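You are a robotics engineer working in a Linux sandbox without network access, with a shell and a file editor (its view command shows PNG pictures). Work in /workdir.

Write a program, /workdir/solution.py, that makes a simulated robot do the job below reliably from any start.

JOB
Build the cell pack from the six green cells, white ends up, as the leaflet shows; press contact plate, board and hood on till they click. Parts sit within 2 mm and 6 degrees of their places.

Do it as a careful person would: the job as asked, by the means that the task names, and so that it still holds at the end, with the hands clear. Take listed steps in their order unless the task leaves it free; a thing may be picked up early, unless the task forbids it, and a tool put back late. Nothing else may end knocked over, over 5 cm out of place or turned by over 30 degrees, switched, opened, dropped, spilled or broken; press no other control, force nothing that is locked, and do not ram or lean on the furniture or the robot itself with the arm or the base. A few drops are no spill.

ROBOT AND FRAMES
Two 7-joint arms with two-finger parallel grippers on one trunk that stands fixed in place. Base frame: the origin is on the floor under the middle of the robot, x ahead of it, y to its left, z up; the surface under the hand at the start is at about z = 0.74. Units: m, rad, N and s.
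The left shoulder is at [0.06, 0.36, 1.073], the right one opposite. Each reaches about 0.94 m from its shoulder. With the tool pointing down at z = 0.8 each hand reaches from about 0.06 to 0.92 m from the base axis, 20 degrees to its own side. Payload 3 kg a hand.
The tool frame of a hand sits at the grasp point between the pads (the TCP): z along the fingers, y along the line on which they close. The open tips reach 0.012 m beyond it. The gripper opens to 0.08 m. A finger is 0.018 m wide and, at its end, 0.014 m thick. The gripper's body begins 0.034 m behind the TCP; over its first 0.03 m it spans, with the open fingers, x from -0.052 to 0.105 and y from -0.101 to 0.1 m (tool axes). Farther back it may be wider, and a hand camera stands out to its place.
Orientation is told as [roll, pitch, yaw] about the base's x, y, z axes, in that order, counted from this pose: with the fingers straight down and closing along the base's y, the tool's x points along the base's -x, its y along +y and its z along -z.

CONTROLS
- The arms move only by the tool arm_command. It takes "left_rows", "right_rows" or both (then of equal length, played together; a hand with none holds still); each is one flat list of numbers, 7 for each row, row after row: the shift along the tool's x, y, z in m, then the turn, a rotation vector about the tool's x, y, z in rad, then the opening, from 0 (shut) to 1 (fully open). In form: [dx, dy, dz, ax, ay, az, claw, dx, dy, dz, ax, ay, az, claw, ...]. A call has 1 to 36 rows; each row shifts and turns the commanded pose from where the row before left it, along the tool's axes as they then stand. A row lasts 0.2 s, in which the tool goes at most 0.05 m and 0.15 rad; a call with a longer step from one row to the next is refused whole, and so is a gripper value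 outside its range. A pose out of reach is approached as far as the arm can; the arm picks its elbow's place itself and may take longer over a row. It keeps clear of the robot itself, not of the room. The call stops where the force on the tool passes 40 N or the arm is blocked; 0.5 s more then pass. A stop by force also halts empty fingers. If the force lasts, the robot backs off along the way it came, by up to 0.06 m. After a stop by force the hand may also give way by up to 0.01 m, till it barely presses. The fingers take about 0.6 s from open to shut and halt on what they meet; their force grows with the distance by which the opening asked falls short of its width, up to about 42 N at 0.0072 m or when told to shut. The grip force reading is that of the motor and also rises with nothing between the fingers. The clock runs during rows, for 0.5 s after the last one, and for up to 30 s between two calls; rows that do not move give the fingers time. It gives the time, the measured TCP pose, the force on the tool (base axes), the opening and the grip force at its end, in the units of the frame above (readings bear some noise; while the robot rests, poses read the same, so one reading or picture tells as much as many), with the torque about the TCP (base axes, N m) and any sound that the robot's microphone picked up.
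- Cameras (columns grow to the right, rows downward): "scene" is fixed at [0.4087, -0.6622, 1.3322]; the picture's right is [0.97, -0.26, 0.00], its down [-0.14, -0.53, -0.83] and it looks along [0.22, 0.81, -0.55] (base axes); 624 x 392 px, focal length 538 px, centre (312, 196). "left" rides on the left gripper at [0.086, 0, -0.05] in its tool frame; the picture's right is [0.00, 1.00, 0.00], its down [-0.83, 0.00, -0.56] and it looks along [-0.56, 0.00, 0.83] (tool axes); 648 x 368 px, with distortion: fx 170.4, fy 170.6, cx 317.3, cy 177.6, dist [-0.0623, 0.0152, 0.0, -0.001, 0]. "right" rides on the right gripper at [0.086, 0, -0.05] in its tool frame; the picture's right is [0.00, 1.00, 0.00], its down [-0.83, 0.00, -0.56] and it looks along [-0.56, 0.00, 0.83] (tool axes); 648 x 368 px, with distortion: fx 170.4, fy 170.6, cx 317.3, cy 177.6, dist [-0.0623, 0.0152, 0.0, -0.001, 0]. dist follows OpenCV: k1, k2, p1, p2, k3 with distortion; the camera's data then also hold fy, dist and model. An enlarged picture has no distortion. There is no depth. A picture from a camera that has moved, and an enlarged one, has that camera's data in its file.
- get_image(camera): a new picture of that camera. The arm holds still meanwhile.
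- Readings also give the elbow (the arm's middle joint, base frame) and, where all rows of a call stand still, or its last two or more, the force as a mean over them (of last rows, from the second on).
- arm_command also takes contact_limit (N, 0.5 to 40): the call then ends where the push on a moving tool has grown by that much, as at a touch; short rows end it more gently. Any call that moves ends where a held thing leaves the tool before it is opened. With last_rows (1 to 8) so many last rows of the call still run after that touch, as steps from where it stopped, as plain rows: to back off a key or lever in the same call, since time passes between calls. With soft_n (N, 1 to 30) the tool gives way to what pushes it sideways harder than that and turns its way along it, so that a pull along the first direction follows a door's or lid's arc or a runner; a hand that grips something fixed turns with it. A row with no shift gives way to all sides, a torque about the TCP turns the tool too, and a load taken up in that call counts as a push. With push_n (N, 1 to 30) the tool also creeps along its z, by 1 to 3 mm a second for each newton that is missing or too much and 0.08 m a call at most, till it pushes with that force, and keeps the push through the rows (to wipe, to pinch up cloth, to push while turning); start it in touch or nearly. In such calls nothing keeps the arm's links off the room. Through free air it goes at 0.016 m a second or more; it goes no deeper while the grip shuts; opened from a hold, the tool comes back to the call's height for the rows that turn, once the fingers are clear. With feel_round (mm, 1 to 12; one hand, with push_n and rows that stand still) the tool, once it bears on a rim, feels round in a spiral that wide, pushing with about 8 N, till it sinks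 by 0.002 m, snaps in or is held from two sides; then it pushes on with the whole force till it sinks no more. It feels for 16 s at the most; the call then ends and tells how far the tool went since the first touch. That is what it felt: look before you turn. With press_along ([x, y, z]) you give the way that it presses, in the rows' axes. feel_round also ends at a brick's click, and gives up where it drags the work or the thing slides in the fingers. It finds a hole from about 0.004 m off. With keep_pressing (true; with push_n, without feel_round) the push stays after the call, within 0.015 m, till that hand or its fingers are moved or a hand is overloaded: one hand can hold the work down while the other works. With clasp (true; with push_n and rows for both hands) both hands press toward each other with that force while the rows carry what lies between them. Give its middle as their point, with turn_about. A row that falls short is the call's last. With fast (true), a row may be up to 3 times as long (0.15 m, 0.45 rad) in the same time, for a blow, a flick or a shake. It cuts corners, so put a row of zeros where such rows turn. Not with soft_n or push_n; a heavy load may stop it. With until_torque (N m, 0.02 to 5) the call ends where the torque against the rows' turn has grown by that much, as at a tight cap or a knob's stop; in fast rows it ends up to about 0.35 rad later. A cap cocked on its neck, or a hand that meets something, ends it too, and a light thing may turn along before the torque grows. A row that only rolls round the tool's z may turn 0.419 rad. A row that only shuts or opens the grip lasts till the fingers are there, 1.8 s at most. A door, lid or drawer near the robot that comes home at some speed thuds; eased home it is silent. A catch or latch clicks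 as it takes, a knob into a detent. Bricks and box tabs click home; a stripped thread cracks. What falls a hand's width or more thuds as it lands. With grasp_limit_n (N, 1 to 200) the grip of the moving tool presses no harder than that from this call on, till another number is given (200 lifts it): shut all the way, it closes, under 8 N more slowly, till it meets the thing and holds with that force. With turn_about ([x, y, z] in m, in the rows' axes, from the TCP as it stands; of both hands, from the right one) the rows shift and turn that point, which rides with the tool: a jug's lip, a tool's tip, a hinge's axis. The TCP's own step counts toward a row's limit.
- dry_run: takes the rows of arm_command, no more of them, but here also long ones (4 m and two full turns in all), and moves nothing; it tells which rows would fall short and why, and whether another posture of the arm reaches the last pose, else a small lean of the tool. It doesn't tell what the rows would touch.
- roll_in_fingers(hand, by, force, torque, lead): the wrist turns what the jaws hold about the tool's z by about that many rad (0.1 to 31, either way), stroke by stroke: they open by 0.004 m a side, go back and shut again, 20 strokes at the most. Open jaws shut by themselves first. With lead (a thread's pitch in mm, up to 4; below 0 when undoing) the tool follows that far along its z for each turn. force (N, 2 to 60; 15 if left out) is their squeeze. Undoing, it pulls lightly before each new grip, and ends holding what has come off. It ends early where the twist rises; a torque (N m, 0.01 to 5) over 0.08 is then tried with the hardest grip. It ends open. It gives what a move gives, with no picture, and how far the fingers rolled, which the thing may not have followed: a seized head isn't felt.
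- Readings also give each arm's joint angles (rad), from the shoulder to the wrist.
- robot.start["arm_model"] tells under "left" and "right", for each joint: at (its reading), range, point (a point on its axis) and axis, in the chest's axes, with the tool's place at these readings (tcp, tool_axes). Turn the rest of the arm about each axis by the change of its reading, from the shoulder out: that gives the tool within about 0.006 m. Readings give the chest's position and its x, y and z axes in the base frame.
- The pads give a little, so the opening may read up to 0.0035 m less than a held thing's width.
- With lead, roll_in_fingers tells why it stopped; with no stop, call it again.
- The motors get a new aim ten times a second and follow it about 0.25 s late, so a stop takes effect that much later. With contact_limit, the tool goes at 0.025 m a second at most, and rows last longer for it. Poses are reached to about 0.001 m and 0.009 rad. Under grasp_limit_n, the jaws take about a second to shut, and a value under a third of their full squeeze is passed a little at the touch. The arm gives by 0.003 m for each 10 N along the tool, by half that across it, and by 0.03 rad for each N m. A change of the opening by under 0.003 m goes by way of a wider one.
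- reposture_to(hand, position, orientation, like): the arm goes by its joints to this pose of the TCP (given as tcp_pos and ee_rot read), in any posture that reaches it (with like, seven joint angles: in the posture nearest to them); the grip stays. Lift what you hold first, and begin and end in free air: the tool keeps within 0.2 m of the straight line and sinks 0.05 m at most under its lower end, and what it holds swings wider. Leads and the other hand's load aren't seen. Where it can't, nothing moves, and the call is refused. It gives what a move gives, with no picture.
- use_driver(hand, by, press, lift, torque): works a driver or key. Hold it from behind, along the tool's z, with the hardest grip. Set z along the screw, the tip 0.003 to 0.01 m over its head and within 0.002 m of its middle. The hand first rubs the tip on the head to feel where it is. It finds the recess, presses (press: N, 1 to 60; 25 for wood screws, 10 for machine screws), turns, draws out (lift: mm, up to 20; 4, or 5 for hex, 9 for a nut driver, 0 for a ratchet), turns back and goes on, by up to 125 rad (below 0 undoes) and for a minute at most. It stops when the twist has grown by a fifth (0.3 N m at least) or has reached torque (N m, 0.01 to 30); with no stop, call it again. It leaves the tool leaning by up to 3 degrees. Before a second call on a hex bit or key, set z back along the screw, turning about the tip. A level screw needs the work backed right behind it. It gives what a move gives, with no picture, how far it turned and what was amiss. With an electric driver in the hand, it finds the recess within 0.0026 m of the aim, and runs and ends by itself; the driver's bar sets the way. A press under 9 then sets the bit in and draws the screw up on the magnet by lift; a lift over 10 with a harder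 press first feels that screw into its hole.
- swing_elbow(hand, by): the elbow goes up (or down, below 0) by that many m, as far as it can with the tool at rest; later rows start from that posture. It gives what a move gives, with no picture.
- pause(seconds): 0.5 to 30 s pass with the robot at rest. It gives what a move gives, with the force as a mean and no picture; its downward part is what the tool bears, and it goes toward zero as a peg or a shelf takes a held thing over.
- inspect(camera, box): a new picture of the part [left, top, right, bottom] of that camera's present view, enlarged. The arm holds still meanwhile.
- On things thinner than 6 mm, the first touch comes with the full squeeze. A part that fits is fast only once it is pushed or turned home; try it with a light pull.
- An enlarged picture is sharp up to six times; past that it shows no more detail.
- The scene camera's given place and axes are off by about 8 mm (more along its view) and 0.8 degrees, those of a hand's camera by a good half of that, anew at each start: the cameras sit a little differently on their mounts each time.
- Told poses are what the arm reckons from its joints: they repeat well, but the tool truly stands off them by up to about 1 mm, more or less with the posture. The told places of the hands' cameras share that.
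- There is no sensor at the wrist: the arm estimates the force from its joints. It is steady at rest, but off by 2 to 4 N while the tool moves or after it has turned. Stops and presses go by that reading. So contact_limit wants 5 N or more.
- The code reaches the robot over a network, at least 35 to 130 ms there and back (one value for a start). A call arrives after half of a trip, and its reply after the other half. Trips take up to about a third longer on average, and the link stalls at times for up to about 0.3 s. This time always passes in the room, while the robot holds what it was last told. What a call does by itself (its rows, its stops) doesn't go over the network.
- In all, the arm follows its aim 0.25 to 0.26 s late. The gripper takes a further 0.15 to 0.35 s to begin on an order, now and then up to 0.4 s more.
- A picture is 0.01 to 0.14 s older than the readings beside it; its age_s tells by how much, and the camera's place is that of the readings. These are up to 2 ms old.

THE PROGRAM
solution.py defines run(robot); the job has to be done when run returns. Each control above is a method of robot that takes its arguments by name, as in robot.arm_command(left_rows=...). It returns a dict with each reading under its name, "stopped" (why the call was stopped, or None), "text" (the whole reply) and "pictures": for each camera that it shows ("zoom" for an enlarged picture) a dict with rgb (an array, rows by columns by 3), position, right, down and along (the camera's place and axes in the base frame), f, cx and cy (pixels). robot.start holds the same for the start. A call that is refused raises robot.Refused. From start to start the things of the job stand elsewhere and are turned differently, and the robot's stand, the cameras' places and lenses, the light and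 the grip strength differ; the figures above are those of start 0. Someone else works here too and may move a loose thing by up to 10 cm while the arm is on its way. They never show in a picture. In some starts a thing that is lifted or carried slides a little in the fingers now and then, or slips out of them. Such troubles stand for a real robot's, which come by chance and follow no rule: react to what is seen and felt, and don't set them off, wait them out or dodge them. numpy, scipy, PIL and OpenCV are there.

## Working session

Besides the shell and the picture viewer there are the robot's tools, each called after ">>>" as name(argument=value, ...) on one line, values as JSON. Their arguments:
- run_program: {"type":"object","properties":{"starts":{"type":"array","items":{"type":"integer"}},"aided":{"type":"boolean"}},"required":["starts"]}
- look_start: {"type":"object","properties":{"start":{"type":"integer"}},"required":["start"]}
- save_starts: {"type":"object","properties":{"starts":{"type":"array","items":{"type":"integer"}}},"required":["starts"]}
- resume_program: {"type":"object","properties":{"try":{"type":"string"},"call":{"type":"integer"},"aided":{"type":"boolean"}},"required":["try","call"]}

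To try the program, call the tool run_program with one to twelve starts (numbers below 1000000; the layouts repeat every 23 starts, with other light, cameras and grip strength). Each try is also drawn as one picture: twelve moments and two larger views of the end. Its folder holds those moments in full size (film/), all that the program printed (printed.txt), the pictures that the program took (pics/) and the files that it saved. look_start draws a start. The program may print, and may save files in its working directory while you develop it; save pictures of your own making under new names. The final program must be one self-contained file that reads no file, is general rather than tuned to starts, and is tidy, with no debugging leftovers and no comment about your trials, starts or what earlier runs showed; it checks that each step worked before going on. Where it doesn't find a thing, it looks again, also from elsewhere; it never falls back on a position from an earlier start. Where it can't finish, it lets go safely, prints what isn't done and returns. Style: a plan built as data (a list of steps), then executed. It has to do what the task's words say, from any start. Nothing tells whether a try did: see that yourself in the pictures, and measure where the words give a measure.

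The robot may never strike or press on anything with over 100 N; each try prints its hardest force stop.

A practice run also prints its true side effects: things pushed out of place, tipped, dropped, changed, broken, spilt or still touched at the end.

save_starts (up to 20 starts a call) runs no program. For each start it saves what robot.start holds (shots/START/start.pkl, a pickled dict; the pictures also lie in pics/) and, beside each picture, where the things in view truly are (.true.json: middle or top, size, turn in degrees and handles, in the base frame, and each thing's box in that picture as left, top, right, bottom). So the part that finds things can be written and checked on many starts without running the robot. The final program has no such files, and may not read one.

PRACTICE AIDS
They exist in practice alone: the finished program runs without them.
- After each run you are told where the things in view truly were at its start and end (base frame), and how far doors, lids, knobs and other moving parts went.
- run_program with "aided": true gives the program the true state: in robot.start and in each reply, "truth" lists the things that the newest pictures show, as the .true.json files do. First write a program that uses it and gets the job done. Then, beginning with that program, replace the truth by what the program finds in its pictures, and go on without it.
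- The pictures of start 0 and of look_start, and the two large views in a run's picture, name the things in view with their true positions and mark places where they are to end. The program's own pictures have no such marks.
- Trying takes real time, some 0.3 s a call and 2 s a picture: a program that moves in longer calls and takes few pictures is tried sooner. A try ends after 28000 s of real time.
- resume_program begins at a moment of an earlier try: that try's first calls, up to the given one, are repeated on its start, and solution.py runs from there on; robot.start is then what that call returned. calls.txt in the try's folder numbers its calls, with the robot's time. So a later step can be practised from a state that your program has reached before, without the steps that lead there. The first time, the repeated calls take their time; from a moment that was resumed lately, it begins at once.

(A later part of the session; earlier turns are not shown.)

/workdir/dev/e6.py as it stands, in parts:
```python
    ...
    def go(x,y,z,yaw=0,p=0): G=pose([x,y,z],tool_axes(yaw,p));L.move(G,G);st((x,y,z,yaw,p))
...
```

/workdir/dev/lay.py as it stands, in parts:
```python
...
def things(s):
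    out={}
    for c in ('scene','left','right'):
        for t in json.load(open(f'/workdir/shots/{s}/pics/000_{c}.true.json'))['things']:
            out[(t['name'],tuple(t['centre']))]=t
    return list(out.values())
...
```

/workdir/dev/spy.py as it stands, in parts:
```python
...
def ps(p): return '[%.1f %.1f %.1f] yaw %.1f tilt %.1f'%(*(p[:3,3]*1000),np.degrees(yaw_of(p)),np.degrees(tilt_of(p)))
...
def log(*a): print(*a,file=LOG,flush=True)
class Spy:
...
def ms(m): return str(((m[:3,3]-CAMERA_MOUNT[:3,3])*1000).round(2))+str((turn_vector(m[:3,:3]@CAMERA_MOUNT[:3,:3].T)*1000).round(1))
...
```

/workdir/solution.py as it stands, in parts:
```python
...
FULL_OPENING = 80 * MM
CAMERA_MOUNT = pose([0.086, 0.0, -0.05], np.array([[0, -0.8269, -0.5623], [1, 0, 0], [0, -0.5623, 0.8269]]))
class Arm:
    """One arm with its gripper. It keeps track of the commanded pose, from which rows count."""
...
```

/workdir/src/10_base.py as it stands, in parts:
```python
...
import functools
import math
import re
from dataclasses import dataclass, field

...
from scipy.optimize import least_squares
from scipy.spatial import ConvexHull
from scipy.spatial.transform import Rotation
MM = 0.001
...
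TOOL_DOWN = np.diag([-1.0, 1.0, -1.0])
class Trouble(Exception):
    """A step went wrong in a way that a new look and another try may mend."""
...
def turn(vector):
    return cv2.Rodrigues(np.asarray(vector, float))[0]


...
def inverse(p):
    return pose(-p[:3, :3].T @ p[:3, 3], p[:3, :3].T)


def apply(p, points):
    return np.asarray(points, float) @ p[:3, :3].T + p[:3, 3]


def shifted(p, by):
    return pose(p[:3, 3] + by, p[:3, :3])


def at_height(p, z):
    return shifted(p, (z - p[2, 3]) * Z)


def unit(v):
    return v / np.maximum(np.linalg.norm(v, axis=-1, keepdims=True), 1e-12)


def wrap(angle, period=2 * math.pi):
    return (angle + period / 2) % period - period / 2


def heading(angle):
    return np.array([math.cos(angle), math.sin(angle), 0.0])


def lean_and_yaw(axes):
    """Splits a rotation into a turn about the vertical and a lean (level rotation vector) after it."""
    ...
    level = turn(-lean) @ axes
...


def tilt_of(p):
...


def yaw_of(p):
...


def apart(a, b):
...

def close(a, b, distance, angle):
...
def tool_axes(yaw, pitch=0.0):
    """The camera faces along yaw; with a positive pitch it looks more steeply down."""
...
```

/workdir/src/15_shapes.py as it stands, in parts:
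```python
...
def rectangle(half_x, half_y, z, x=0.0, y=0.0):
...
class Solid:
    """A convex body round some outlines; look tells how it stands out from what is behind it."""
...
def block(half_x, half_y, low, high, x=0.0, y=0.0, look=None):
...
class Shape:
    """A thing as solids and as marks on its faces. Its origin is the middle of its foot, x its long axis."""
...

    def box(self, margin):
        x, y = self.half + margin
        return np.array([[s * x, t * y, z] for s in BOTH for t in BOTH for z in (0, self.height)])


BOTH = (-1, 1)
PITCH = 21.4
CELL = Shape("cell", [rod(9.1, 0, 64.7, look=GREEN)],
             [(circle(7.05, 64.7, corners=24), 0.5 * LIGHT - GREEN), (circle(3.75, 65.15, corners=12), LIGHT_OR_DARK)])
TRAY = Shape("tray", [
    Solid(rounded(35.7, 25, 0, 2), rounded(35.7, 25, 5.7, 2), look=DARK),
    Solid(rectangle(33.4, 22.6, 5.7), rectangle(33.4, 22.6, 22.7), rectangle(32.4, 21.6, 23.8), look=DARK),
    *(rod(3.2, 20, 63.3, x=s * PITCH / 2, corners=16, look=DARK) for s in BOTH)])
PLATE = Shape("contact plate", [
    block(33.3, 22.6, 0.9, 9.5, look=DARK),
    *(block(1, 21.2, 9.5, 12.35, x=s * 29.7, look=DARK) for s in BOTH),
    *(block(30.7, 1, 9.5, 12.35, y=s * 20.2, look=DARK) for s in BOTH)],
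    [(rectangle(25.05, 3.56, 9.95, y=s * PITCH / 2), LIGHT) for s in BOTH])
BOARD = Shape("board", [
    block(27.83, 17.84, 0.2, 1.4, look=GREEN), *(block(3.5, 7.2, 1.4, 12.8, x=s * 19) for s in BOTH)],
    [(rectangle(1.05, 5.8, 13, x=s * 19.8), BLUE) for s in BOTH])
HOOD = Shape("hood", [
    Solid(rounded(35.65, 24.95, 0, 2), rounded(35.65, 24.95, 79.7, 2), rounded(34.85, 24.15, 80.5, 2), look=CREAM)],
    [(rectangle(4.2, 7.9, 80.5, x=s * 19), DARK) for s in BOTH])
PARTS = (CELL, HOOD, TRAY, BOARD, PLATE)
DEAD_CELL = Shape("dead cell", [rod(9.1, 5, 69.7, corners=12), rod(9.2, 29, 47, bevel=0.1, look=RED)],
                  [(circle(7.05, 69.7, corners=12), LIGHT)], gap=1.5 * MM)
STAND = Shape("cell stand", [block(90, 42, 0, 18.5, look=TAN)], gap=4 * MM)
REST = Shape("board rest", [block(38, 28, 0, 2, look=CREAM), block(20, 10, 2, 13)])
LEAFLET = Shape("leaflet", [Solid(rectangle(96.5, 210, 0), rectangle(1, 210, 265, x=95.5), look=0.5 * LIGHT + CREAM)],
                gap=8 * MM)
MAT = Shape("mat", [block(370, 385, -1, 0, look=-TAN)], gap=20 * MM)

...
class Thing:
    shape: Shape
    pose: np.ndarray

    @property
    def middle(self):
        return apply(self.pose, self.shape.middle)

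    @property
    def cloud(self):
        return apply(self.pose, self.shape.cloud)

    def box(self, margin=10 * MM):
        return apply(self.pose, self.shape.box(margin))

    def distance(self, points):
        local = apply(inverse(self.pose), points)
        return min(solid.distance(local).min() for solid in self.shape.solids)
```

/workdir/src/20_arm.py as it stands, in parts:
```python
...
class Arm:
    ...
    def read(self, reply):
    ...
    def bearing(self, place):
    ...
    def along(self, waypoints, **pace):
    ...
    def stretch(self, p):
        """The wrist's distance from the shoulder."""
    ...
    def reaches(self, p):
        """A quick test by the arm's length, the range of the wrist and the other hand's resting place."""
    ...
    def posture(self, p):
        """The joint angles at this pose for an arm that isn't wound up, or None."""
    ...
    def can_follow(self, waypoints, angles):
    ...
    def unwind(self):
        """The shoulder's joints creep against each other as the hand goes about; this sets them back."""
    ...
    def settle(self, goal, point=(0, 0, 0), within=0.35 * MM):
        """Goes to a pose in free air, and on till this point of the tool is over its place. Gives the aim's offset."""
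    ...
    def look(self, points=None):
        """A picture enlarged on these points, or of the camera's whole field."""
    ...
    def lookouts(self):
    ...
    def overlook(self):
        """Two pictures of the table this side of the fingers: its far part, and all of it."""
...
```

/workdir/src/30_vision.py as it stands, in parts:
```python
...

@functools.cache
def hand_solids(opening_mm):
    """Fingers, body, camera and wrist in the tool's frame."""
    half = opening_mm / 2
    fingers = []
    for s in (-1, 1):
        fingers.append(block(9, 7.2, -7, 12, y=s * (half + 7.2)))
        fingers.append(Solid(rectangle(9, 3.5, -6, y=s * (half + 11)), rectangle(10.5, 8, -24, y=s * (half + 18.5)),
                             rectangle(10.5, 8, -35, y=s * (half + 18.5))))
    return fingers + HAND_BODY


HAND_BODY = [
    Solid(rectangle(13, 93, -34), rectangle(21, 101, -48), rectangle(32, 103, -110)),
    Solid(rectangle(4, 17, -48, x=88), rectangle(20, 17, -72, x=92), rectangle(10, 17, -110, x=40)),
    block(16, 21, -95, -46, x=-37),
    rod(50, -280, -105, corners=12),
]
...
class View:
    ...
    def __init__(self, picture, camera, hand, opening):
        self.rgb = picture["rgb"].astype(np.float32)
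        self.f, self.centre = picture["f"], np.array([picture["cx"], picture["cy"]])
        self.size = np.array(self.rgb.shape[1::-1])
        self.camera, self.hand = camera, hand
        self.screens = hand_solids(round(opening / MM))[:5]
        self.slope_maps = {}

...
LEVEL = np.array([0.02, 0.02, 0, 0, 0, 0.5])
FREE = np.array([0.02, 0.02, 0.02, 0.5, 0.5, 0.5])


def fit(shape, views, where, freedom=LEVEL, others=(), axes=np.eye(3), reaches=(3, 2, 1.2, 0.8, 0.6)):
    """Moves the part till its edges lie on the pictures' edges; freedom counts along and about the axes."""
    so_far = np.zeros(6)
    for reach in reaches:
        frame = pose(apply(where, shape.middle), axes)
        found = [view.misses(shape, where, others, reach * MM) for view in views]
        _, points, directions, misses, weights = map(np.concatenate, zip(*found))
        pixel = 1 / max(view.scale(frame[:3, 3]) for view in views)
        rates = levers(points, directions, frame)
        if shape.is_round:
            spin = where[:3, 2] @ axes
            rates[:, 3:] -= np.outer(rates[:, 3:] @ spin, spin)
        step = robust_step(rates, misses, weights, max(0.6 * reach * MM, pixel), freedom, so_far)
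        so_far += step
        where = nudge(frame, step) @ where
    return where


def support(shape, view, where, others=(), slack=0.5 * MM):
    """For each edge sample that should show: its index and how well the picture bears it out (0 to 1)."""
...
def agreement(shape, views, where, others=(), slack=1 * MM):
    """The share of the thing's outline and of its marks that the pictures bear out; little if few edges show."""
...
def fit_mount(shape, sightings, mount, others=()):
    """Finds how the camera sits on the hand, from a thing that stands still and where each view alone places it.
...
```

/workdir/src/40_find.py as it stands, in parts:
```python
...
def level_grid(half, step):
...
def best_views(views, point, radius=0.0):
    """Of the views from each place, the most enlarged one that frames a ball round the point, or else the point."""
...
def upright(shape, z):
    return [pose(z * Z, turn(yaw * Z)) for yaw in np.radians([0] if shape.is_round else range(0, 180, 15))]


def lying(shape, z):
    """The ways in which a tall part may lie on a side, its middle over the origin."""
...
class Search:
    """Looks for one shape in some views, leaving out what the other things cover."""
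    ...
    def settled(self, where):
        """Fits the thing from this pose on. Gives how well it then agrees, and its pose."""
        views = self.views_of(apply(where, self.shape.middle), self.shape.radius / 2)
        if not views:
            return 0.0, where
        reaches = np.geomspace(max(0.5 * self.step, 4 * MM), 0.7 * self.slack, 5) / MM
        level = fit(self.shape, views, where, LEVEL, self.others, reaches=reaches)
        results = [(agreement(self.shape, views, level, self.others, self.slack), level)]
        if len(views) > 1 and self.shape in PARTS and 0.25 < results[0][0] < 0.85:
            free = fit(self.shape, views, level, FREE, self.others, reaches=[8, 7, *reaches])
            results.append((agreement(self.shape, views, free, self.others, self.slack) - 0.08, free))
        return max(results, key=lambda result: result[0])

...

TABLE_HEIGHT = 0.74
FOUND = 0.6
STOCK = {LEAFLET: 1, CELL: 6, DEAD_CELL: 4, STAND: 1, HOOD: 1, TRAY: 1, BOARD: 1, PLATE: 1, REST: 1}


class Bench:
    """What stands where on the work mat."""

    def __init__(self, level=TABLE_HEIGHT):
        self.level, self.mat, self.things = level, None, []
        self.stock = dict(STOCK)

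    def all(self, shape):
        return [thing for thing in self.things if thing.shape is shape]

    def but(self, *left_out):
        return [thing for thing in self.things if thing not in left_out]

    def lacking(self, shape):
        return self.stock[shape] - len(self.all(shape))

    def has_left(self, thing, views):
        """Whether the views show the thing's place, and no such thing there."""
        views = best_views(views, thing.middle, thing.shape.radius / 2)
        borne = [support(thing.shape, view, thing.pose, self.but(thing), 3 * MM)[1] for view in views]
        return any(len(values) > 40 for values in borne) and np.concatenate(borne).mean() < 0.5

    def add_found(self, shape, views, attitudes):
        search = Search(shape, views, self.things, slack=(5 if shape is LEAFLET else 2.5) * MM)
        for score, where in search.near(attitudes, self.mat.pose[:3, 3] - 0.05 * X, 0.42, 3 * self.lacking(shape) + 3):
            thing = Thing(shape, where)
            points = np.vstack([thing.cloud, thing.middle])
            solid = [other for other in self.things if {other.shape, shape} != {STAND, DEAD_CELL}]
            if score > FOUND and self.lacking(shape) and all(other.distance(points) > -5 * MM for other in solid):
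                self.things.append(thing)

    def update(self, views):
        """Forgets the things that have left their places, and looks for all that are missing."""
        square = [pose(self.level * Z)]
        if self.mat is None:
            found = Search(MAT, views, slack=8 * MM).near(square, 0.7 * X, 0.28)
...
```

View /workdir/dev/v.png

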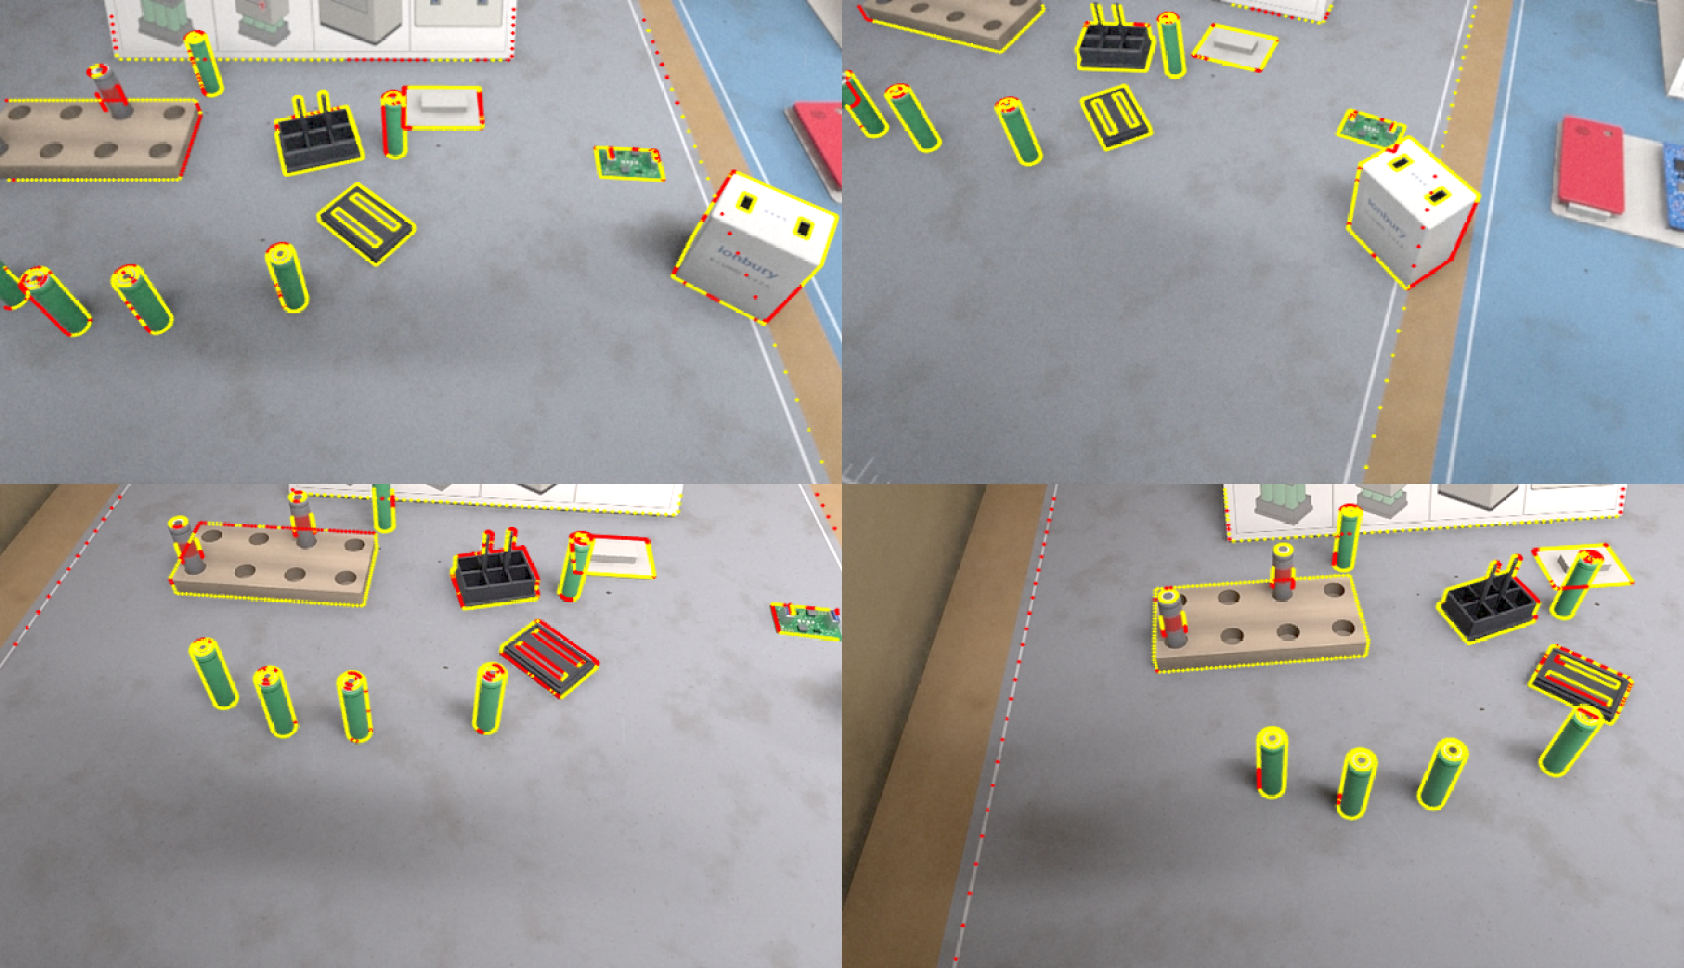

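```bash
cd /workdir && python3 - <<'EOF'
s=open('src/15_shapes.py').read()
s=s.replace('rectangle(1, 210, 265, x=95.5)','rectangle(1, 210, 265, x=25)').replace('block(370, 385,','block(370, 390,')
s=s.replace('''    def box(self, margin):''','''    def joined(self, part, seat):
        """This shape with the part on its seat."""
        solids = [Solid(apply(seat, solid.corners), look=solid.look) for solid in part.solids]
        marks = [(apply(seat, outline), look) for outline, look in part.marks]
        return Shape("pack", [*self.solids, *solids], [*self.marks, *marks])

    def box(self, margin):''')
s=s.replace('''    pose: np.ndarray

    @property''','''    pose: np.ndarray
    doubted: bool = False

    @property''')
open('src/15_shapes.py','w').write(s)

s=open('src/40_find.py').read()
s=s.replace('''    return [pose(z * Z, turn(yaw * Z)) for yaw in np.radians([0] if shape.is_round else range(0, 180, 15))]''',
'''    period = 15 if shape.is_round else 180 if shape in STOCK else 360
    return [pose(z * Z, turn(yaw * Z)) for yaw in np.radians(range(0, period, 15))]''')
s=s.replace('''        if len(views) > 1 and self.shape in PARTS and 0.25 < results[0][0] < 0.85:
            free = fit(self.shape, views, level, FREE, self.others, reaches=[8, 7, *reaches])
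            results.append((agreement(self.shape, views, free, self.others, self.slack) - 0.08, free))
''','''        if len(views) > 1 and self.shape in PARTS and 0.15 < results[0][0] < 0.95:
            free = fit(self.shape, views, level, FREE, self.others, reaches=[8, 7, 6, *reaches])
            if (apply(free, self.shape.corners) - apply(level, self.shape.corners))[:, 2].max() > 1.3 * self.slack:
                results.append((agreement(self.shape, views, free, self.others, self.slack) - 0.04, free))
''')
a=s.index('TABLE_HEIGHT =')
s=s[:a]+'''TABLE_HEIGHT = 0.74
FOUND = 0.6
STOCK = {LEAFLET: 1, CELL: 6, DEAD_CELL: 4, STAND: 1, HOOD: 1, TRAY: 1, BOARD: 1, PLATE: 1, REST: 1}


class Bench:
    """What stands where on the work mat. The pack is the tray with all that has been put on it."""

    def __init__(self, level=TABLE_HEIGHT):
        self.level, self.mat, self.things = level, None, []
        self.stock, self.pack_shape = dict(STOCK), TRAY

    def all(self, shape):
        return [thing for thing in self.things if thing.shape is shape]

    def one(self, shape):
        if not self.all(shape):
            raise Trouble(f"no {shape.name} is in sight")
        return self.all(shape)[0]

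    @property
    def pack(self):
        return self.one(self.pack_shape)

    def but(self, *left_out):
        return [thing for thing in self.things if thing not in left_out]

    def lacking(self, shape):
        return self.stock[shape] - len(self.all(shape))

    def join(self, part, seat):
        """Counts the part as a piece of the pack from now on."""
        pack = self.pack
        self.things = self.but(part)
        self.stock[part.shape] -= 1
        self.stock[pack.shape] = 0
        self.pack_shape = pack.shape = pack.shape.joined(part.shape, seat)
        self.stock = {pack.shape: 1, **self.stock}

    def has_left(self, thing, views):
        """Whether the views show the thing's place, and no such thing there."""
        views = best_views(views, thing.middle, thing.shape.radius / 2)
        borne = [support(thing.shape, view, thing.pose, self.but(thing), 3 * MM)[1] for view in views]
        return any(len(values) > 60 for values in borne) and np.concatenate(borne).mean() < 0.55

    def add_found(self, shape, views, attitudes, centre, half):
        search = Search(shape, views, self.things, slack=(5 if shape is LEAFLET else 2.5) * MM)
        for score, where in search.near(attitudes, centre, half, 2 * self.lacking(shape) + 4):
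            thing = Thing(shape, where)
            points = np.vstack([thing.cloud, thing.middle])
            solid = [other for other in self.things if {other.shape, shape} != {STAND, DEAD_CELL}]
            if score > FOUND and self.lacking(shape) and all(other.distance(points) > -5 * MM for other in solid):
                self.things = [*self.things, thing]

    def find_mat(self, views):
        found = Search(MAT, views, slack=8 * MM).near([pose(self.level * Z)], 0.7 * X, 0.28)
        if not found or found[0][0] < 0.3:
            raise Trouble("the work mat is not in sight")
        self.mat = Thing(MAT, found[0][1])

    def find(self, views, shapes, attitudes=upright):
        for shape in shapes:
            if self.lacking(shape):
                ways = [pose(self.level * Z)] if shape is LEAFLET else attitudes(shape, self.level)
                self.add_found(shape, views, ways, self.mat.pose[:3, 3] - 0.05 * X, 0.42)

    def loose_shapes(self):
        return [shape for shape in self.stock if shape in (*PARTS, self.pack_shape)]

    def update(self, views):
        """Forgets the things that have left their places, and looks for those that are missing."""
        gone = [thing for thing in self.but(*self.all(LEAFLET)) if self.has_left(thing, views)]
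        wanted = [*self.loose_shapes(), *(thing.shape for thing in gone)]
        self.things = self.but(*gone)
        self.find(views, [shape for shape in self.stock if shape in wanted or not self.all(shape)])
'''
open('src/40_find.py','w').write(s)
EOF
cat > src/50_room.py <<'EOF'


# ---------------------------------------------------------------- keeping clear

WALL_GAP = 55 * MM
TRAVEL_HEIGHT = 0.145
CARRY_GAP = 12 * MM


def corners_of(solids):
    return np.vstack([solid.corners for solid in solids])


class Room:
    """The things that a hand has to keep clear of, with the table and the wall at the mat's left."""

    def __init__(self, bench, *left_out):
        self.level = bench.level
        self.wall = bench.mat.pose[1, 3] + MAT.half[1] + WALL_GAP
        self.things = bench.but(*left_out)
        self.cloud = np.vstack([np.zeros((0, 3))] + [thing.cloud for thing in self.things])

    def clearance(self, hand, solids):
        """How far the solids, given in the hand's frame, are from the things and the wall; 30 mm at the most."""
        corners, local = corners_of(solids), apply(inverse(hand), self.cloud)
        gaps = [30 * MM, self.wall - apply(hand, corners)[:, 1].max()]
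        local = local[np.all((local > corners.min(axis=0) - 30 * MM) & (local < corners.max(axis=0) + 30 * MM), axis=1)]
        return min(gaps + [solid.distance(local).min() for solid in solids if len(local)])

    def over_table(self, hand, solids):
        return apply(hand, corners_of(solids))[:, 2].min() - self.level

    def route(self, arm, goal):
        """Waypoints that lift the empty hand over the things, take it round the leaflet and lower it to the goal."""
        height = max(self.level + TRAVEL_HEIGHT, min(arm.aim[2, 3], goal[2, 3]))
        a, b = (at_height(p, max(p[2, 3], height)) for p in (arm.aim, goal))
        solids = hand_solids(FULL_OPENING)
        best, best_gap = None, -math.inf
        for limits in ((2, 2), (0.76, 2), (2, self.wall - 0.15), (0.72, self.wall - 0.15), (0.6, self.wall - 0.2)):
            route = [a, *(shifted(p, np.minimum(0, [*limits, 2] - p[:3, 3])) for p in (a, b)), b]
            gap = min(self.clearance(p, solids) for p in arm.along(route, step=0.03, swing=0.25))
            if gap > best_gap + 2 * MM:
                best, best_gap = route, gap
            if gap > 20 * MM:
                break
        route = [arm.aim, *best, goal]
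        return [p for before, p in zip(route, route[1:]) if not close(before, p, 0.1 * MM, 0.001)] + [goal]

    def low_path(self, arm, start, end, solids):
        """A path for a loaded hand, just clear of all, so that a part that slips doesn't fall far. None if blocked."""
        away = pose(start[:3, 3] + 0.3 * (end[:3, 3] - start[:3, 3]), start[:3, :3])
        poses, heights = arm.along([start, away, end], step=0.02, swing=0.12), []
        for hand in poses:
            lowest = hand[2, 3] - self.over_table(hand, solids) + CARRY_GAP
            best, best_gap = None, -math.inf
            for z in lowest + np.arange(0, 0.13, 0.01):
                gap = self.clearance(at_height(hand, z), solids)
                if gap > best_gap + 1 * MM:
                    best, best_gap = z, gap
                if gap >= CARRY_GAP:
                    break
            if best_gap < 3 * MM:
                return None
            heights.append(best)
        heights[0], heights[-1] = max(heights[0], start[2, 3]), max(heights[-1], end[2, 3])
        steps = np.abs(np.arange(len(poses))[:, None] - np.arange(len(poses)))
        eased = (np.array(heights) - 0.025 * np.maximum(steps - 1, 0)).max(axis=1)
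        return [at_height(hand, z) for hand, z in zip(poses, eased)] + [end]

    def space_at(self, places, above=0.0):
        """The level distance of each place from the things that rise above that height."""
        cloud = np.vstack([self.cloud[self.cloud[:, 2] > self.level + above], [9, 9, 9]])
        return cKDTree(cloud[:, :2]).query(places[:, :2])[0]
EOF
python3 - <<'EOF'
s=open('/workdir/src/30_vision.py').read()
s=s.replace('''@functools.cache
def hand_solids(opening_mm):
    """Fingers, body, camera and wrist in the tool's frame."""
    half = opening_mm / 2
    fingers = []
    for s in (-1, 1):''','''@functools.cache
def finger_solids(opening_mm):
    half = opening_mm / 2
    fingers = []
    for s in BOTH:''').replace('''    return fingers + HAND_BODY
''','''    return fingers


def hand_solids(opening):
    """Fingers, body, camera and wrist in the tool's frame."""
    return finger_solids(round(opening / MM)) + HAND_BODY
''').replace('hand_solids(round(opening / MM))[:5]','hand_solids(opening)[:5]')
open('/workdir/src/30_vision.py','w').write(s)
s=open('/workdir/src/10_base.py').read()
s=s.replace('import ConvexHull','import ConvexHull, cKDTree').replace('dataclass, field','dataclass')
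open('/workdir/src/10_base.py','w').write(s)
EOF
rm src/70_job.py
cat > src/60_look.py <<'EOF'


# ---------------------------------------------------------------- looking about

# Places of the camera round a thing: direction (degrees), distance, height, the hand's pitch and its turn aside.
ORBIT = ((-80, 0.08, 0.16, 0, 0), (-40, 0.14, 0.13, 0, 20), (-10, 0.03, 0.19, 20, 0),
         (20, 0.1, 0.22, 0, 0), (40, 0.12, 0.12, -15, -20), (75, 0.08, 0.16, 0, 0))
TWO_SIDES = ((35, 0.11, 0.14, 0, 0), (-35, 0.11, 0.14, 0, 0), (25, 0.19, 0.16, 0, 0), (-25, 0.19, 0.16, 0, 0))


class Looker:
    """Moves the empty hands about and keeps track of what is on the bench."""

    def __init__(self, robot):
        self.robot = robot
        self.arms = [Arm(robot, side) for side in ("left", "right")]
        self.bench = Bench()
        self.busy = self.arms[0]

    def travel(self, arm, goal):
        if self.bench.mat is None:
            return arm.go(at_height(arm.aim, max(arm.aim[2, 3], goal[2, 3])), goal, goal)
        room, straight = Room(self.bench), arm.posture(arm.aim)
        route = room.route(arm, goal)
        wound = straight is not None and np.abs(straight - arm.angles).max() > 0.3
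        if wound or not arm.can_follow([arm.aim, *route], arm.angles):
            arm.go(at_height(arm.aim, max(arm.aim[2, 3], room.level + TRAVEL_HEIGHT + 0.02)))
            if room.clearance(arm.aim, hand_solids(arm.opening)) > 25 * MM:
                arm.unwind()
            route = room.route(arm, goal)
            if not arm.can_follow([arm.aim, *route], arm.angles):
                raise Trouble(f"the {arm.side} arm has no free way")
        return arm.go(*route)

    def park(self, arm):
        if not close(arm.aim, arm.rest, 0.01, 0.05):
            self.travel(arm, arm.rest)

    def use(self, arm):
        """Gets the other arm out of this one's way."""
        for other in self.arms:
            if other is not arm:
                self.park(other)
        self.busy = arm

    def viewpoints(self, arm, thing, orbit):
        """Those poses of the orbit round the thing that are in reach and clear."""
        room, poses = Room(self.bench), []
        for direction, distance, height, pitch, aside in orbit:
            yaw = arm.bearing(thing.middle) + math.radians(direction) * arm.sign
            axes = tool_axes(yaw + math.radians(aside) * arm.sign, math.radians(pitch))
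            hand = pose(thing.middle - distance * heading(yaw) + height * Z - axes @ arm.mount[:3, 3], axes)
            hand = at_height(hand, max(hand[2, 3], self.bench.level + 0.12, thing.box()[:, 2].max() + 0.04))
            if (arm.reaches(hand) and room.clearance(hand, hand_solids(FULL_OPENING)) > 20 * MM
                    and arm.posture(hand) is not None):
                poses.append(hand)
        return poses

    def view_round(self, arm, thing, margin=15 * MM):
        """Close views of the thing from two sides, as far as the arm can get them."""
        self.use(arm)
        views = []
        for hand in self.viewpoints(arm, thing, TWO_SIDES)[:2]:
            self.travel(arm, hand)
            views.append(arm.look(thing.box(margin)))
        return views

    def examine(self, thing):
        """Measures how a thing lies, for it may lean on another."""
        arm = min(self.arms, key=lambda arm: np.linalg.norm(thing.middle - arm.shoulder) - 0.05 * (arm is self.busy))
        arm.opening = FULL_OPENING
        views = self.view_round(arm, thing)
        if len(views) > 1:
            score, where = Search(thing.shape, views, self.bench.but(thing), slack=1 * MM).settled(thing.pose)
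            log('examine',thing.shape.name,ps(thing.pose),'->',ps(where),round(score,2))
            if score < 0.5:
                self.bench.things.remove(thing)
                raise Trouble(f"the {thing.shape.name} is not where it was")
            thing.pose = where

    def sight(self, arm, thing):
        """Corrects the thing's place by a picture from where the hand is."""
        views, others = [arm.look(thing.box())], self.bench.but(thing)
        fits = [fit(thing.shape, views, thing.pose, LEVEL, others, reaches=reaches) for reaches in (NEAR, FAR)]
        score, where = max(((agreement(thing.shape, views, p, others), p) for p in fits), key=lambda pair: pair[0])
        log('sight',thing.shape.name,ps(where),'d',((where-thing.pose)[:2,3]*1000).round(2),'%.2f'%np.degrees(wrap(yaw_of(where)-yaw_of(thing.pose))),round(score,2))
        if score < 0.45:
            raise Trouble(f"the {thing.shape.name} is not where it was")
        thing.pose = where

    def check_surroundings(self, arm):
        """Someone may have moved a thing into the way."""
        views = [arm.look()]
        for thing in self.bench.things:
            near = np.linalg.norm(thing.middle - arm.pose[:3, 3]) < 0.3
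            if near and thing.shape in self.bench.loose_shapes() and not thing.doubted:
                if self.bench.has_left(thing, views):
                    thing.doubted = True
                    raise Trouble(f"a {thing.shape.name} nearby seems to have moved")

    def calibrate_on(self, arm, thing):
        """Goes round the thing to find how the camera sits on the hand. Tells whether the views agreed."""
        sightings, attitude = [], shifted(thing.pose, -thing.pose[:3, 3] * [1, 1, 0])
        for hand in self.viewpoints(arm, thing, ORBIT):
            self.travel(arm, hand)
            views = [arm.look(thing.box(30 * MM))]
            found = Search(thing.shape, views, slack=1.5 * MM).near([attitude], thing.pose[:3, 3], 27 * MM, 2)
            for _, where in found[:1]:
                where = fit(thing.shape, views, where, FREE, reaches=(4, 3, *NEAR))
                if agreement(thing.shape, views, where) > 0.55:
                    sightings.append((views[0], where))
        if len(sightings) < 5:
            log('cal few',len(sightings))
            return False
        mount, where, worst = fit_mount(thing.shape, sightings, CAMERA_MOUNT)
        log('cal',arm.side,thing.shape.name,len(sightings),ms(mount),ps(where),'worst %.2f'%(worst/MM))
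        if worst < 0.6 * MM:
            arm.mount = mount
        return worst < 0.6 * MM

    def calibrate(self, arm):
        self.use(arm)
        for lookout in arm.lookouts():
            self.travel(arm, lookout)
            views, rough = arm.overlook(), Bench()
            rough.find_mat(views)
            rough.update(views)
            self.bench, self.arms[0].wall = rough, Room(rough).wall
            parts = [thing for thing in rough.things if thing.shape in PARTS]
            parts.sort(key=lambda thing: (-len(self.viewpoints(arm, thing, ORBIT)), thing.shape is CELL,
                                          np.linalg.norm(thing.middle - arm.shoulder)))
            if any(self.calibrate_on(arm, thing) for thing in parts[:2]):
                return
        raise Trouble(f"the {arm.side} camera's views of a part don't agree")

    def tour(self):
        """Pictures of the whole mat from four places."""
        views = []
        for arm in sorted(self.arms, key=lambda arm: arm is not self.busy):
            self.use(arm)
            for lookout in arm.lookouts():
                self.travel(arm, lookout)
                views += arm.overlook()
        return views

    def survey(self):
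        for arm in self.arms:
            if arm.mount is CAMERA_MOUNT:
                self.calibrate(arm)
        views, bench = self.tour(), Bench()
        bench.find_mat(views)
        bench.update(views)
        self.bench, self.arms[0].wall = bench, Room(bench).wall
        for t in bench.things: log('found',t.shape.name,ps(t.pose))
EOF
python3 - <<'EOF'
s=open('/workdir/src/30_vision.py').read()
s=s.replace('''FREE = np.array([0.02, 0.02, 0.02, 0.5, 0.5, 0.5])
''','''FREE = np.array([0.02, 0.02, 0.02, 0.5, 0.5, 0.5])
NEAR = (2, 1.5, 1.1, 0.8, 0.6)
FAR = (9, 7, 5, 3, *NEAR)
''').replace('reaches=(3, 2, 1.2, 0.8, 0.6))','reaches=NEAR)')
open('/workdir/src/30_vision.py','w').write(s)
EOF
cat > src/70_carry.py <<'EOF'


# ---------------------------------------------------------------- picking and carrying

@dataclass(frozen=True)
class Grip:
    """A way to hold a part: the hand's yaws (degrees), the finger tips' height over its foot and its width (mm)."""
    yaws: tuple
    tips: float
    width: float
    for_seating: bool = True

    @property
    def opening(self):
        return min(FULL_OPENING, (self.width + 13) * MM)

    def hand(self, yaw, pitch):
        yaw, pitch = math.radians(yaw), math.radians(pitch)
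        return pose((self.tips + 12 * math.cos(pitch) + 9 * abs(math.sin(pitch))) * MM * Z, tool_axes(yaw, pitch))


ALL_ROUND, ACROSS, LENGTHWISE = tuple(range(0, 360, 15)), (0, 180), (90, 270)
GRIPS = {
    CELL: [Grip(ALL_ROUND, 53.7, 18.2), Grip(ALL_ROUND, 44, 18.2, False), Grip(ALL_ROUND, 31, 18.2, False)],
    TRAY: [Grip(LENGTHWISE, 36, 27.8), Grip(LENGTHWISE, 48, 27.8)],
    PLATE: [Grip(ACROSS, 1.5, 45.2), Grip(LENGTHWISE, 1.5, 66.6)],
    BOARD: [Grip(LENGTHWISE, 3.5, 45)],
    HOOD: [Grip(ACROSS, 58, 49.9), Grip(LENGTHWISE, 58, 71.3), Grip(ACROSS, 46, 49.9, False),
           Grip(LENGTHWISE, 46, 71.3, False)],
}
PITCHES = (0, 12, -12, 24, -24, 32, -32, 40, -40, 50, 90, -90)
MOST_TILT = math.radians(53)


def tool_tilt(hand):
    return math.acos(np.clip(-hand[2, 2], -1, 1))


def way_out(hand):
    """Upward, as nearly as the flats of the fingers allow."""
    return unit(Z - hand[2, 1] * hand[:3, 1])


def turned(where, degrees):
    return [where @ pose(axes=turn(math.radians(angle) * Z)) for angle in degrees]


@dataclass(eq=False)
class Move:
    """An arm's hold on a thing, with the thing's pose in the hand and the pose that it is bound for."""
    arm: Arm
    thing: Thing
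    grip: Grip
    in_hand: np.ndarray
    cost: float
    goal: np.ndarray = None

    def hand(self, where):
        return where @ inverse(self.in_hand)

    def solids(self):
        return [*hand_solids(self.grip.width * MM), Solid(apply(self.in_hand, self.thing.shape.box(0)))]

    def over(self, gap):
        """The hand's pose with the finger tips that far over the thing's top."""
        hand = self.hand(self.thing.pose)
        depth = self.thing.box(0)[:, 2].max() - apply(hand, corners_of(finger_solids(0)))[:, 2].min()
        return shifted(hand, (depth + gap) * way_out(hand))


class Carrier(Looker):
    """Takes parts up and sets them down."""

    def __init__(self, robot):
        super().__init__(robot)
        self.held = None

    def takes(self, thing, room, seating):
        """The ways to take the thing up that are in reach and clear, the best first."""
        moves = []
        for rank, grip in enumerate(GRIPS[thing.shape]):
            solids = hand_solids(grip.opening)
            for yaw, pitch in itertools.product(grip.yaws, [0] * grip.for_seating if seating else PITCHES):
                hand = thing.pose @ grip.hand(yaw, pitch)
                raised = max(0.0, 1.5 * MM - room.over_table(hand, solids))
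                hand = shifted(hand, raised * way_out(hand))
                if tool_tilt(hand) > MOST_TILT or abs(hand[2, 1]) > 0.5 or raised > 7.5 * MM:
                    continue
                arms = [arm for arm in self.arms if arm.reaches(hand)]
                gap = room.clearance(hand, solids) if arms else 0
                if gap < 2 * MM or HAND_BODY[0].distance(apply(inverse(hand), thing.cloud)).min() < 2 * MM:
                    continue
                shallow = grip.for_seating and abs(pitch) > 20 and thing.shape in (CELL, HOOD)
                cost = (1.5 * tool_tilt(hand) + 3 * abs(hand[2, 1]) + 0.15 * rank + 0.4 * shallow
                        + 0.8 * max(0, 1 - gap / (14 * MM)) ** 2)
                for arm in arms:
                    effort = (0.08 * abs(arm.lean_and_yaw(hand)[1]) + 4 * max(0, arm.stretch(hand) - 0.66)
                              + 0.2 * (arm is not self.busy))
                    moves.append(Move(arm, thing, grip, inverse(hand) @ thing.pose, cost + effort))
        return sorted(moves, key=lambda move: move.cost)

    def path(self, move, start, end):
        """The loaded hand's waypoints from the start to the end, or None."""
        lifted = shifted(start, CARRY_GAP * way_out(start))
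        path = Room(self.bench, move.thing).low_path(move.arm, lifted, end, move.solids())
        return path and [lifted, *path]

    def plan(self, thing, goals, seating=False):
        """The best move that takes the thing to one of the goals (pairs of pose and cost), or None."""
        room = Room(self.bench, thing)
        for move in self.takes(thing, room, seating)[:24]:
            arm, start, solids = move.arm, move.hand(thing.pose), hand_solids(move.grip.opening)
            angles, ends = arm.posture(move.over(35 * MM)), []
            if not arm.can_follow([move.over(35 * MM), start], angles):
                continue
            for goal, cost in goals:
                end = move.hand(goal)
                if tool_tilt(end) < MOST_TILT and arm.reaches(end) and room.over_table(end, solids) > 0.5 * MM:
                    yaw = arm.lean_and_yaw(end)[1]
                    swing = 0.3 * abs(yaw) if seating else 0.1 * abs(yaw - arm.lean_and_yaw(start)[1])
                    cramped = 4 * max(0, arm.stretch(end) - 0.66, 0.36 - arm.stretch(end))
                    ends.append((cost + swing + cramped, goal, end))
            for _, goal, end in sorted(ends, key=lambda entry: entry[0])[:5]:
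                if room.clearance(end, solids) > 3 * MM:
                    path = self.path(move, start, end)
                    if path and arm.can_follow([move.over(35 * MM), start, *path], angles):
                        move.goal = goal
                        log('plan',thing.shape.name,arm.side,move.grip.tips,move.grip.width,'from',ps(start@pose(axes=TOOL_DOWN)),'to',ps(end@pose(axes=TOOL_DOWN)),'cost %.2f'%move.cost,'gap %.1f'%(room.clearance(start,solids)*1000))
                        return move
        return None

    def check_hold(self):
        move = self.held
        if abs(move.arm.width + 1 * MM - move.grip.width * MM) > 3 * MM:
            raise Trouble(f"the {move.thing.shape.name} is not between the fingers")

    def pick(self, move):
        arm, thing = move.arm, move.thing
        self.use(arm)
        arm.opening = move.grip.opening
        self.travel(arm, move.over(35 * MM))
        self.sight(arm, thing)
        self.check_surroundings(arm)
        offset = arm.settle(move.over(5 * MM), within=0.6 * MM)
        hand = move.hand(thing.pose)
        if arm.move(*[shifted(hand, offset)] * 2, contact_limit=8) and apart(arm.pose, hand) > 2.5 * MM:
            raise Trouble(f"the fingers met something on their way to the {thing.shape.name}")
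        self.held = move
        arm.grip(0)
        move.in_hand = inverse(arm.pose) @ thing.pose
        move.in_hand = shifted(move.in_hand, -apply(move.in_hand, thing.shape.middle) * Y)
        self.check_hold()

    def carry(self, end):
        move = self.held
        path = self.path(move, move.arm.aim, end)
        if not path or not move.arm.can_follow([move.arm.aim, *path], move.arm.angles):
            raise Trouble(f"there is no free way for the {move.thing.shape.name}")
        move.arm.go(*path, end, step=0.022, swing=0.125)
        self.check_hold()

    def sight_held(self):
        """Measures how the part sits in the fingers, where it may have slid."""
        move = self.held
        arm, shape = move.arm, move.thing.shape
        move.thing.pose = arm.pose @ move.in_hand
        views = [arm.look(move.thing.box())]
        freedom = np.array([0.02, 0.001, 0.02, 0.01, 0.4, 0.02])
        fits = [fit(shape, views, move.thing.pose, freedom, axes=arm.pose[:3, :3], reaches=r) for r in (NEAR, FAR)]
        score, where = max(((agreement(shape, views, p, slack=0.5 * MM), p) for p in fits), key=lambda pair: pair[0])
        log('held',shape.name,ps(pose(axes=TOOL_DOWN)@move.in_hand),'->',ps(pose(axes=TOOL_DOWN)@inverse(arm.pose)@where),round(score,2))
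        if score < 0.35:
            raise Trouble(f"the {shape.name} doesn't sit in the fingers as it should")
        move.thing.pose, move.in_hand = where, inverse(arm.pose) @ where

    def let_go(self, gap=13 * MM):
        """Opens the fingers and lifts them off the part."""
        move, self.held = self.held, None
        arm = move.arm
        arm.grip(min(FULL_OPENING, arm.width + gap))
        arm.go(shifted(arm.aim, 45 * MM * way_out(arm.aim)), step=0.02)

    def set_down(self):
        move = self.held
        hand = move.hand(move.goal)
        move.arm.go(shifted(hand, 6 * MM * Z), step=0.015)
        move.arm.move(shifted(hand, -6 * MM * Z), step=0.002, contact_limit=5)
        self.check_hold()
        move.thing.pose = at_height(move.arm.pose @ move.in_hand, move.goal[2, 3])
        move.thing.pose[:3, :3] = move.goal[:3, :3]
        self.let_go()

    def shift(self, move):
        """Takes a thing to another place on the mat."""
        self.pick(move)
        self.carry(shifted(move.hand(move.goal), CARRY_GAP * Z))
        self.sight_held()
        self.set_down()

    def free_places(self, thing, near, pull):
        """Places on the mat with room for the thing and a hand, with their costs; pull draws them to a point."""
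        middle, room = self.bench.mat.pose[:3, 3], Room(self.bench, thing)
        places = middle + level_grid(0.3, 0.02)
        space = np.minimum(room.space_at(places) + 0.05, room.space_at(places, 30 * MM))
        from_edge = places[:, 0] - (middle[0] - MAT.half[0])
        costs = (8 * np.maximum(0, 0.14 - space) + 4 * np.maximum(0, 0.14 - from_edge)
                 + pull * np.linalg.norm((places - near)[:, :2], axis=1))
        reach = np.min([np.linalg.norm((places - arm.shoulder)[:, :2], axis=1) for arm in self.arms], axis=0)
        costs[(reach > 0.72) | (reach < 0.42) | (room.space_at(places) < thing.shape.radius + 15 * MM)] = math.inf
        chosen = []
        while len(chosen) < 8 and costs.min() < math.inf:
            chosen.append((places[costs.argmin()], costs.min()))
            costs[np.linalg.norm(places - chosen[-1][0], axis=1) < 0.07] = math.inf
        return chosen

    def standing_goals(self, thing, near, pull=1.0):
        return [(goal, cost) for place, cost in self.free_places(thing, near, pull)
                for goal in turned(pose(place), range(0, 360, 30))]

    def make_handy(self, thing):
        """Does what brings a thing nearer to an upright grasp: sets it down elsewhere, or moves what is in the way."""
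        near = 0.5 * (thing.middle + 0.5 * X)
        move = self.plan(thing, self.standing_goals(thing, near))
        if move is None and tilt_of(thing.pose) > 1:
            move = self.plan(thing, self.lying_goals(thing, near))
        for other in sorted(self.bench.but(thing), key=lambda other: apart(other.pose, thing.pose)):
            if move is None and other.shape in PARTS and apart(other.pose, thing.pose) < 0.2:
                move = self.plan(other, self.standing_goals(other, 0.5 * (other.middle + 0.5 * X)))
        if move is None:
            raise Trouble(f"no hand can get at the {thing.shape.name}")
        self.shift(move)

    def lying_goals(self, thing, near):
        """Poses in which the thing lies on a side with its top toward the robot, ready to be stood up."""
        return [(shifted(way, place * [1, 1, 0]), cost) for place, cost in self.free_places(thing, near + 0.1 * X, 2.0)
                for way in lying(thing.shape, self.bench.level) if way[0, 2] < -0.9]
EOF
cat > src/80_build.py <<'EOF'


# ---------------------------------------------------------------- building the pack

@dataclass(eq=False, frozen=True)
class Step:
    """The seat is the part's place in the tray's frame, the entry how far over it the part meets the pack (mm)."""
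    title: str
    action: str
    shape: Shape = None
    seat: tuple = (0, 0, 0)
    entry: float = 0

    @property
    def pose(self):
        return pose(np.multiply(self.seat, MM))


PLATE_SEAT = 63.0
PLAN = [
    Step("find the parts", "survey"),
    Step("stand the tray where both hands reach it", "stand_tray", TRAY),
    *(Step(f"put cell {3 * row + place + 1} into the tray", "put_in", CELL,
           ((place - 1) * PITCH, (0.5 - row) * PITCH, 6.0), 18) for row in range(2) for place in range(3)),
    Step("press the contact plate on", "press_on", PLATE, (0, 0, PLATE_SEAT), 9),
    Step("press the board on", "press_on", BOARD, (0, 0, PLATE_SEAT + 10), 3),
    Step("press the hood on", "press_on", HOOD, (0, 0, 5.7), 70),
]


class Builder(Carrier):
    """Does the steps of the plan."""

    def __init__(self, robot):
        super().__init__(robot)
        self.done = []
        self.sized_by = None

    def stand_tray(self, step):
        for _ in range(4):
            tray = self.bench.pack
            goals = [(goal, cost + 0.6 * abs(goal[0, 0])) for goal, cost in self.standing_goals(tray, 0.48 * X, 3.0)
                     if all(np.linalg.norm((goal[:3, 3] - arm.shoulder)[:2]) < 0.72 for arm in self.arms)]
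            move = self.plan(tray, goals)
            if move:
                self.shift(move)
                tray.pose = max(turned(tray.pose, ACROSS), key=lambda way: way[0, 1])
                self.size_up(move.arm)
                return
            self.make_handy(tray)
        raise Trouble("the tray can't be brought to the middle")

    def size_up(self, arm, *beside):
        """Measures the pack's place as this arm reckons it. Gives the views."""
        pack = self.bench.pack
        others = [*self.bench.but(pack), *beside]
        arm.opening = FULL_OPENING
        views = self.view_round(arm, Thing(HOOD, shifted(pack.pose, 4 * MM * Z)))
        where = fit(pack.shape, views, pack.pose, LEVEL + [0, 0, 2 * MM, 0, 0, 0], others, reaches=(4, 3, *NEAR))
        score = agreement(pack.shape, views, where, others)
        log('size',ps(where),'d',((where-pack.pose)[:3,3]*1000).round(2),round(score,2))
        if score < 0.45:
            raise Trouble("the pack is not where it was")
        pack.pose, self.sized_by = where, arm
        return views

    def seats(self, step):
        """The poses in the room in which the part sits right."""
        return turned(self.bench.pack.pose @ step.pose, ALL_ROUND if step.shape.is_round else ACROSS)

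    def over_pack(self, seat):
        pack = self.bench.pack
        return at_height(seat, pack.pose[2, 3] + pack.shape.height + CARRY_GAP)

    def fetch(self, step):
        """Takes up a part for this step, in a grasp with which it can be seated."""
        for _ in range(5):
            self.bench.one(step.shape)
            parts = sorted(self.bench.all(step.shape), key=lambda part: apart(part.pose, self.bench.pack.pose))
            if step.shape in (PLATE, BOARD) or tilt_of(parts[0].pose) > 0.01:
                self.examine(parts[0])
            goals = [(self.over_pack(seat), 0) for seat in self.seats(step)]
            for part in parts:
                burdens = self.burdens(part)
                move = None if burdens else self.plan(part, goals, seating=True)
                if move:
                    if self.sized_by is not move.arm:
                        self.size_up(move.arm)
                    self.pick(move)
                    return move
            self.make_handy((self.burdens(parts[0]) or parts)[0])
        raise Trouble(f"the {step.shape.name} can't be taken up upright")

    def burdens(self, part):
        """The loose parts that lie on this one."""
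        above = np.vstack([part.cloud + rise * Z for rise in np.arange(2, 22, 1.5) * MM])
        return [other for other in self.bench.but(part) if other.shape in PARTS and other.middle[2] > part.middle[2]
                and apart(other.pose, part.pose) < 0.1 and other.distance(above) < 0]

    def seating_hand(self, step):
        """The hand's pose with the held part on its seat."""
        move = self.held
        yaw = yaw_of(move.arm.aim @ move.in_hand)
        seat = min(self.seats(step), key=lambda seat: abs(wrap(yaw_of(seat) - yaw)))
        return move.hand(pose(seat[:3, 3], turn(yaw * Z)) if step.shape.is_round else seat)

    def lower(self, step, short, snug):
        """Lowers the held part till it is that short of its seat, or stops within snug of that."""
        move = self.held
        arm, pack = move.arm, self.bench.pack
        hand = move.hand(move.goal)
        aside = 0 if step.shape.is_round else 1.6 * np.abs(apply(move.in_hand, step.shape.corners)[:, 0]).max()
        viewpoint = shifted(hand, -aside * hand[:3, 0])
        self.carry(viewpoint)
        for _ in range(3):
            self.sight_held()
            self.sight(arm, pack)
            hand = self.seating_hand(step)
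            end = shifted(hand, short(hand) * Z)
            arm.go(at_height(hand, arm.aim[2, 3]), step=0.02)
            offset = arm.settle(shifted(hand, (step.entry + 4) * MM * Z), move.in_hand[:3, 3])
            self.check_hold()
            arm.move(*[shifted(end, offset)] * 2, step=0.003, contact_limit=6)
            self.check_hold()
            log('DOWN',((arm.pose-end)[:3,3]*1000).round(2),'short %.1f'%(short(hand)*1000))
            if arm.pose[2, 3] - end[2, 3] < snug:
                return hand
            arm.go(at_height(arm.aim, viewpoint[2, 3]), viewpoint, viewpoint, step=0.02)
            self.check_hold()
        raise Trouble(f"the {step.shape.name} doesn't go into its place")

    def confirm(self, arm, step, part):
        """Checks by sight that the part sits on its seat, and counts it to the pack."""
        pack = self.bench.pack
        part.pose = pack.pose @ step.pose
        views = self.size_up(arm)
        where = fit(step.shape, views, pack.pose @ step.pose, FREE * [1, 1, 1, 0.05, 0.05, 1], self.bench.but(part) if step.shape is CELL else ())
        log('REL',step.shape.name,ps(inverse(pack.pose)@where),round(agreement(step.shape,views,where,self.bench.but(part) if step.shape is CELL else ()),2))
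        self.bench.join(part, step.pose)

    def put_in(self, step):
        """The fingers don't fit between the cells, so a cell slides down the last of its pocket by itself."""
        move = self.fetch(step)
        pack = self.bench.pack
        top = pack.pose[2, 3] + pack.shape.height + 1 * MM
        self.lower(step, lambda hand: max(0, top - apply(hand, corners_of(finger_solids(18)))[:, 2].min()), 1.2 * MM)
        self.let_go()
        self.confirm(move.arm, step, move.thing)

    def press_on(self, step):
        move = self.fetch(step)
        arm = move.arm
        clicks = arm.clicks
        hand = self.lower(step, lambda hand: -2 * MM, 8 * MM)
        for force in (10, 20, 28):
            arm.move(*[arm.aim] * 8, push_n=force)
            log('PUSH',force,((arm.pose-hand)[:3,3]*1000).round(2),arm.clicks-clicks)
            if arm.clicks > clicks:
                break
        arm.move(*[arm.aim] * 5, push_n=2)
        log('EASE',((arm.pose-hand)[:3,3]*1000).round(2))
        self.let_go(8 * MM)
        self.confirm(arm, step, move.thing)
EOF
cat > dev/e7.py <<'EOF'
def run(robot):
    robot=Spy(robot)
    J=Builder(robot)
    try:
        for step in PLAN:
            log('STEP',step.title);getattr(J,step.action)(*([step] if step.shape else []))
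    except Trouble as e: log('TROUBLE',e)
EOF
sed -i 's/^import math$/import itertools\nimport math/' src/10_base.py; sed -i "s/elif name=='dry_run'.*/elif name=='reposture_to': log('  #%d %.1f repost'%(s.n,rep['time']),kw['hand'],rep[kw['hand']+'_joint angles'],np.round(kw['like'],2),rep['stopped'])/" dev/spy.py; dev/exp.sh e7.py; python3 -c "exec(open('/workdir/dev/lib.py').read())"
```

```text
(no output)
```

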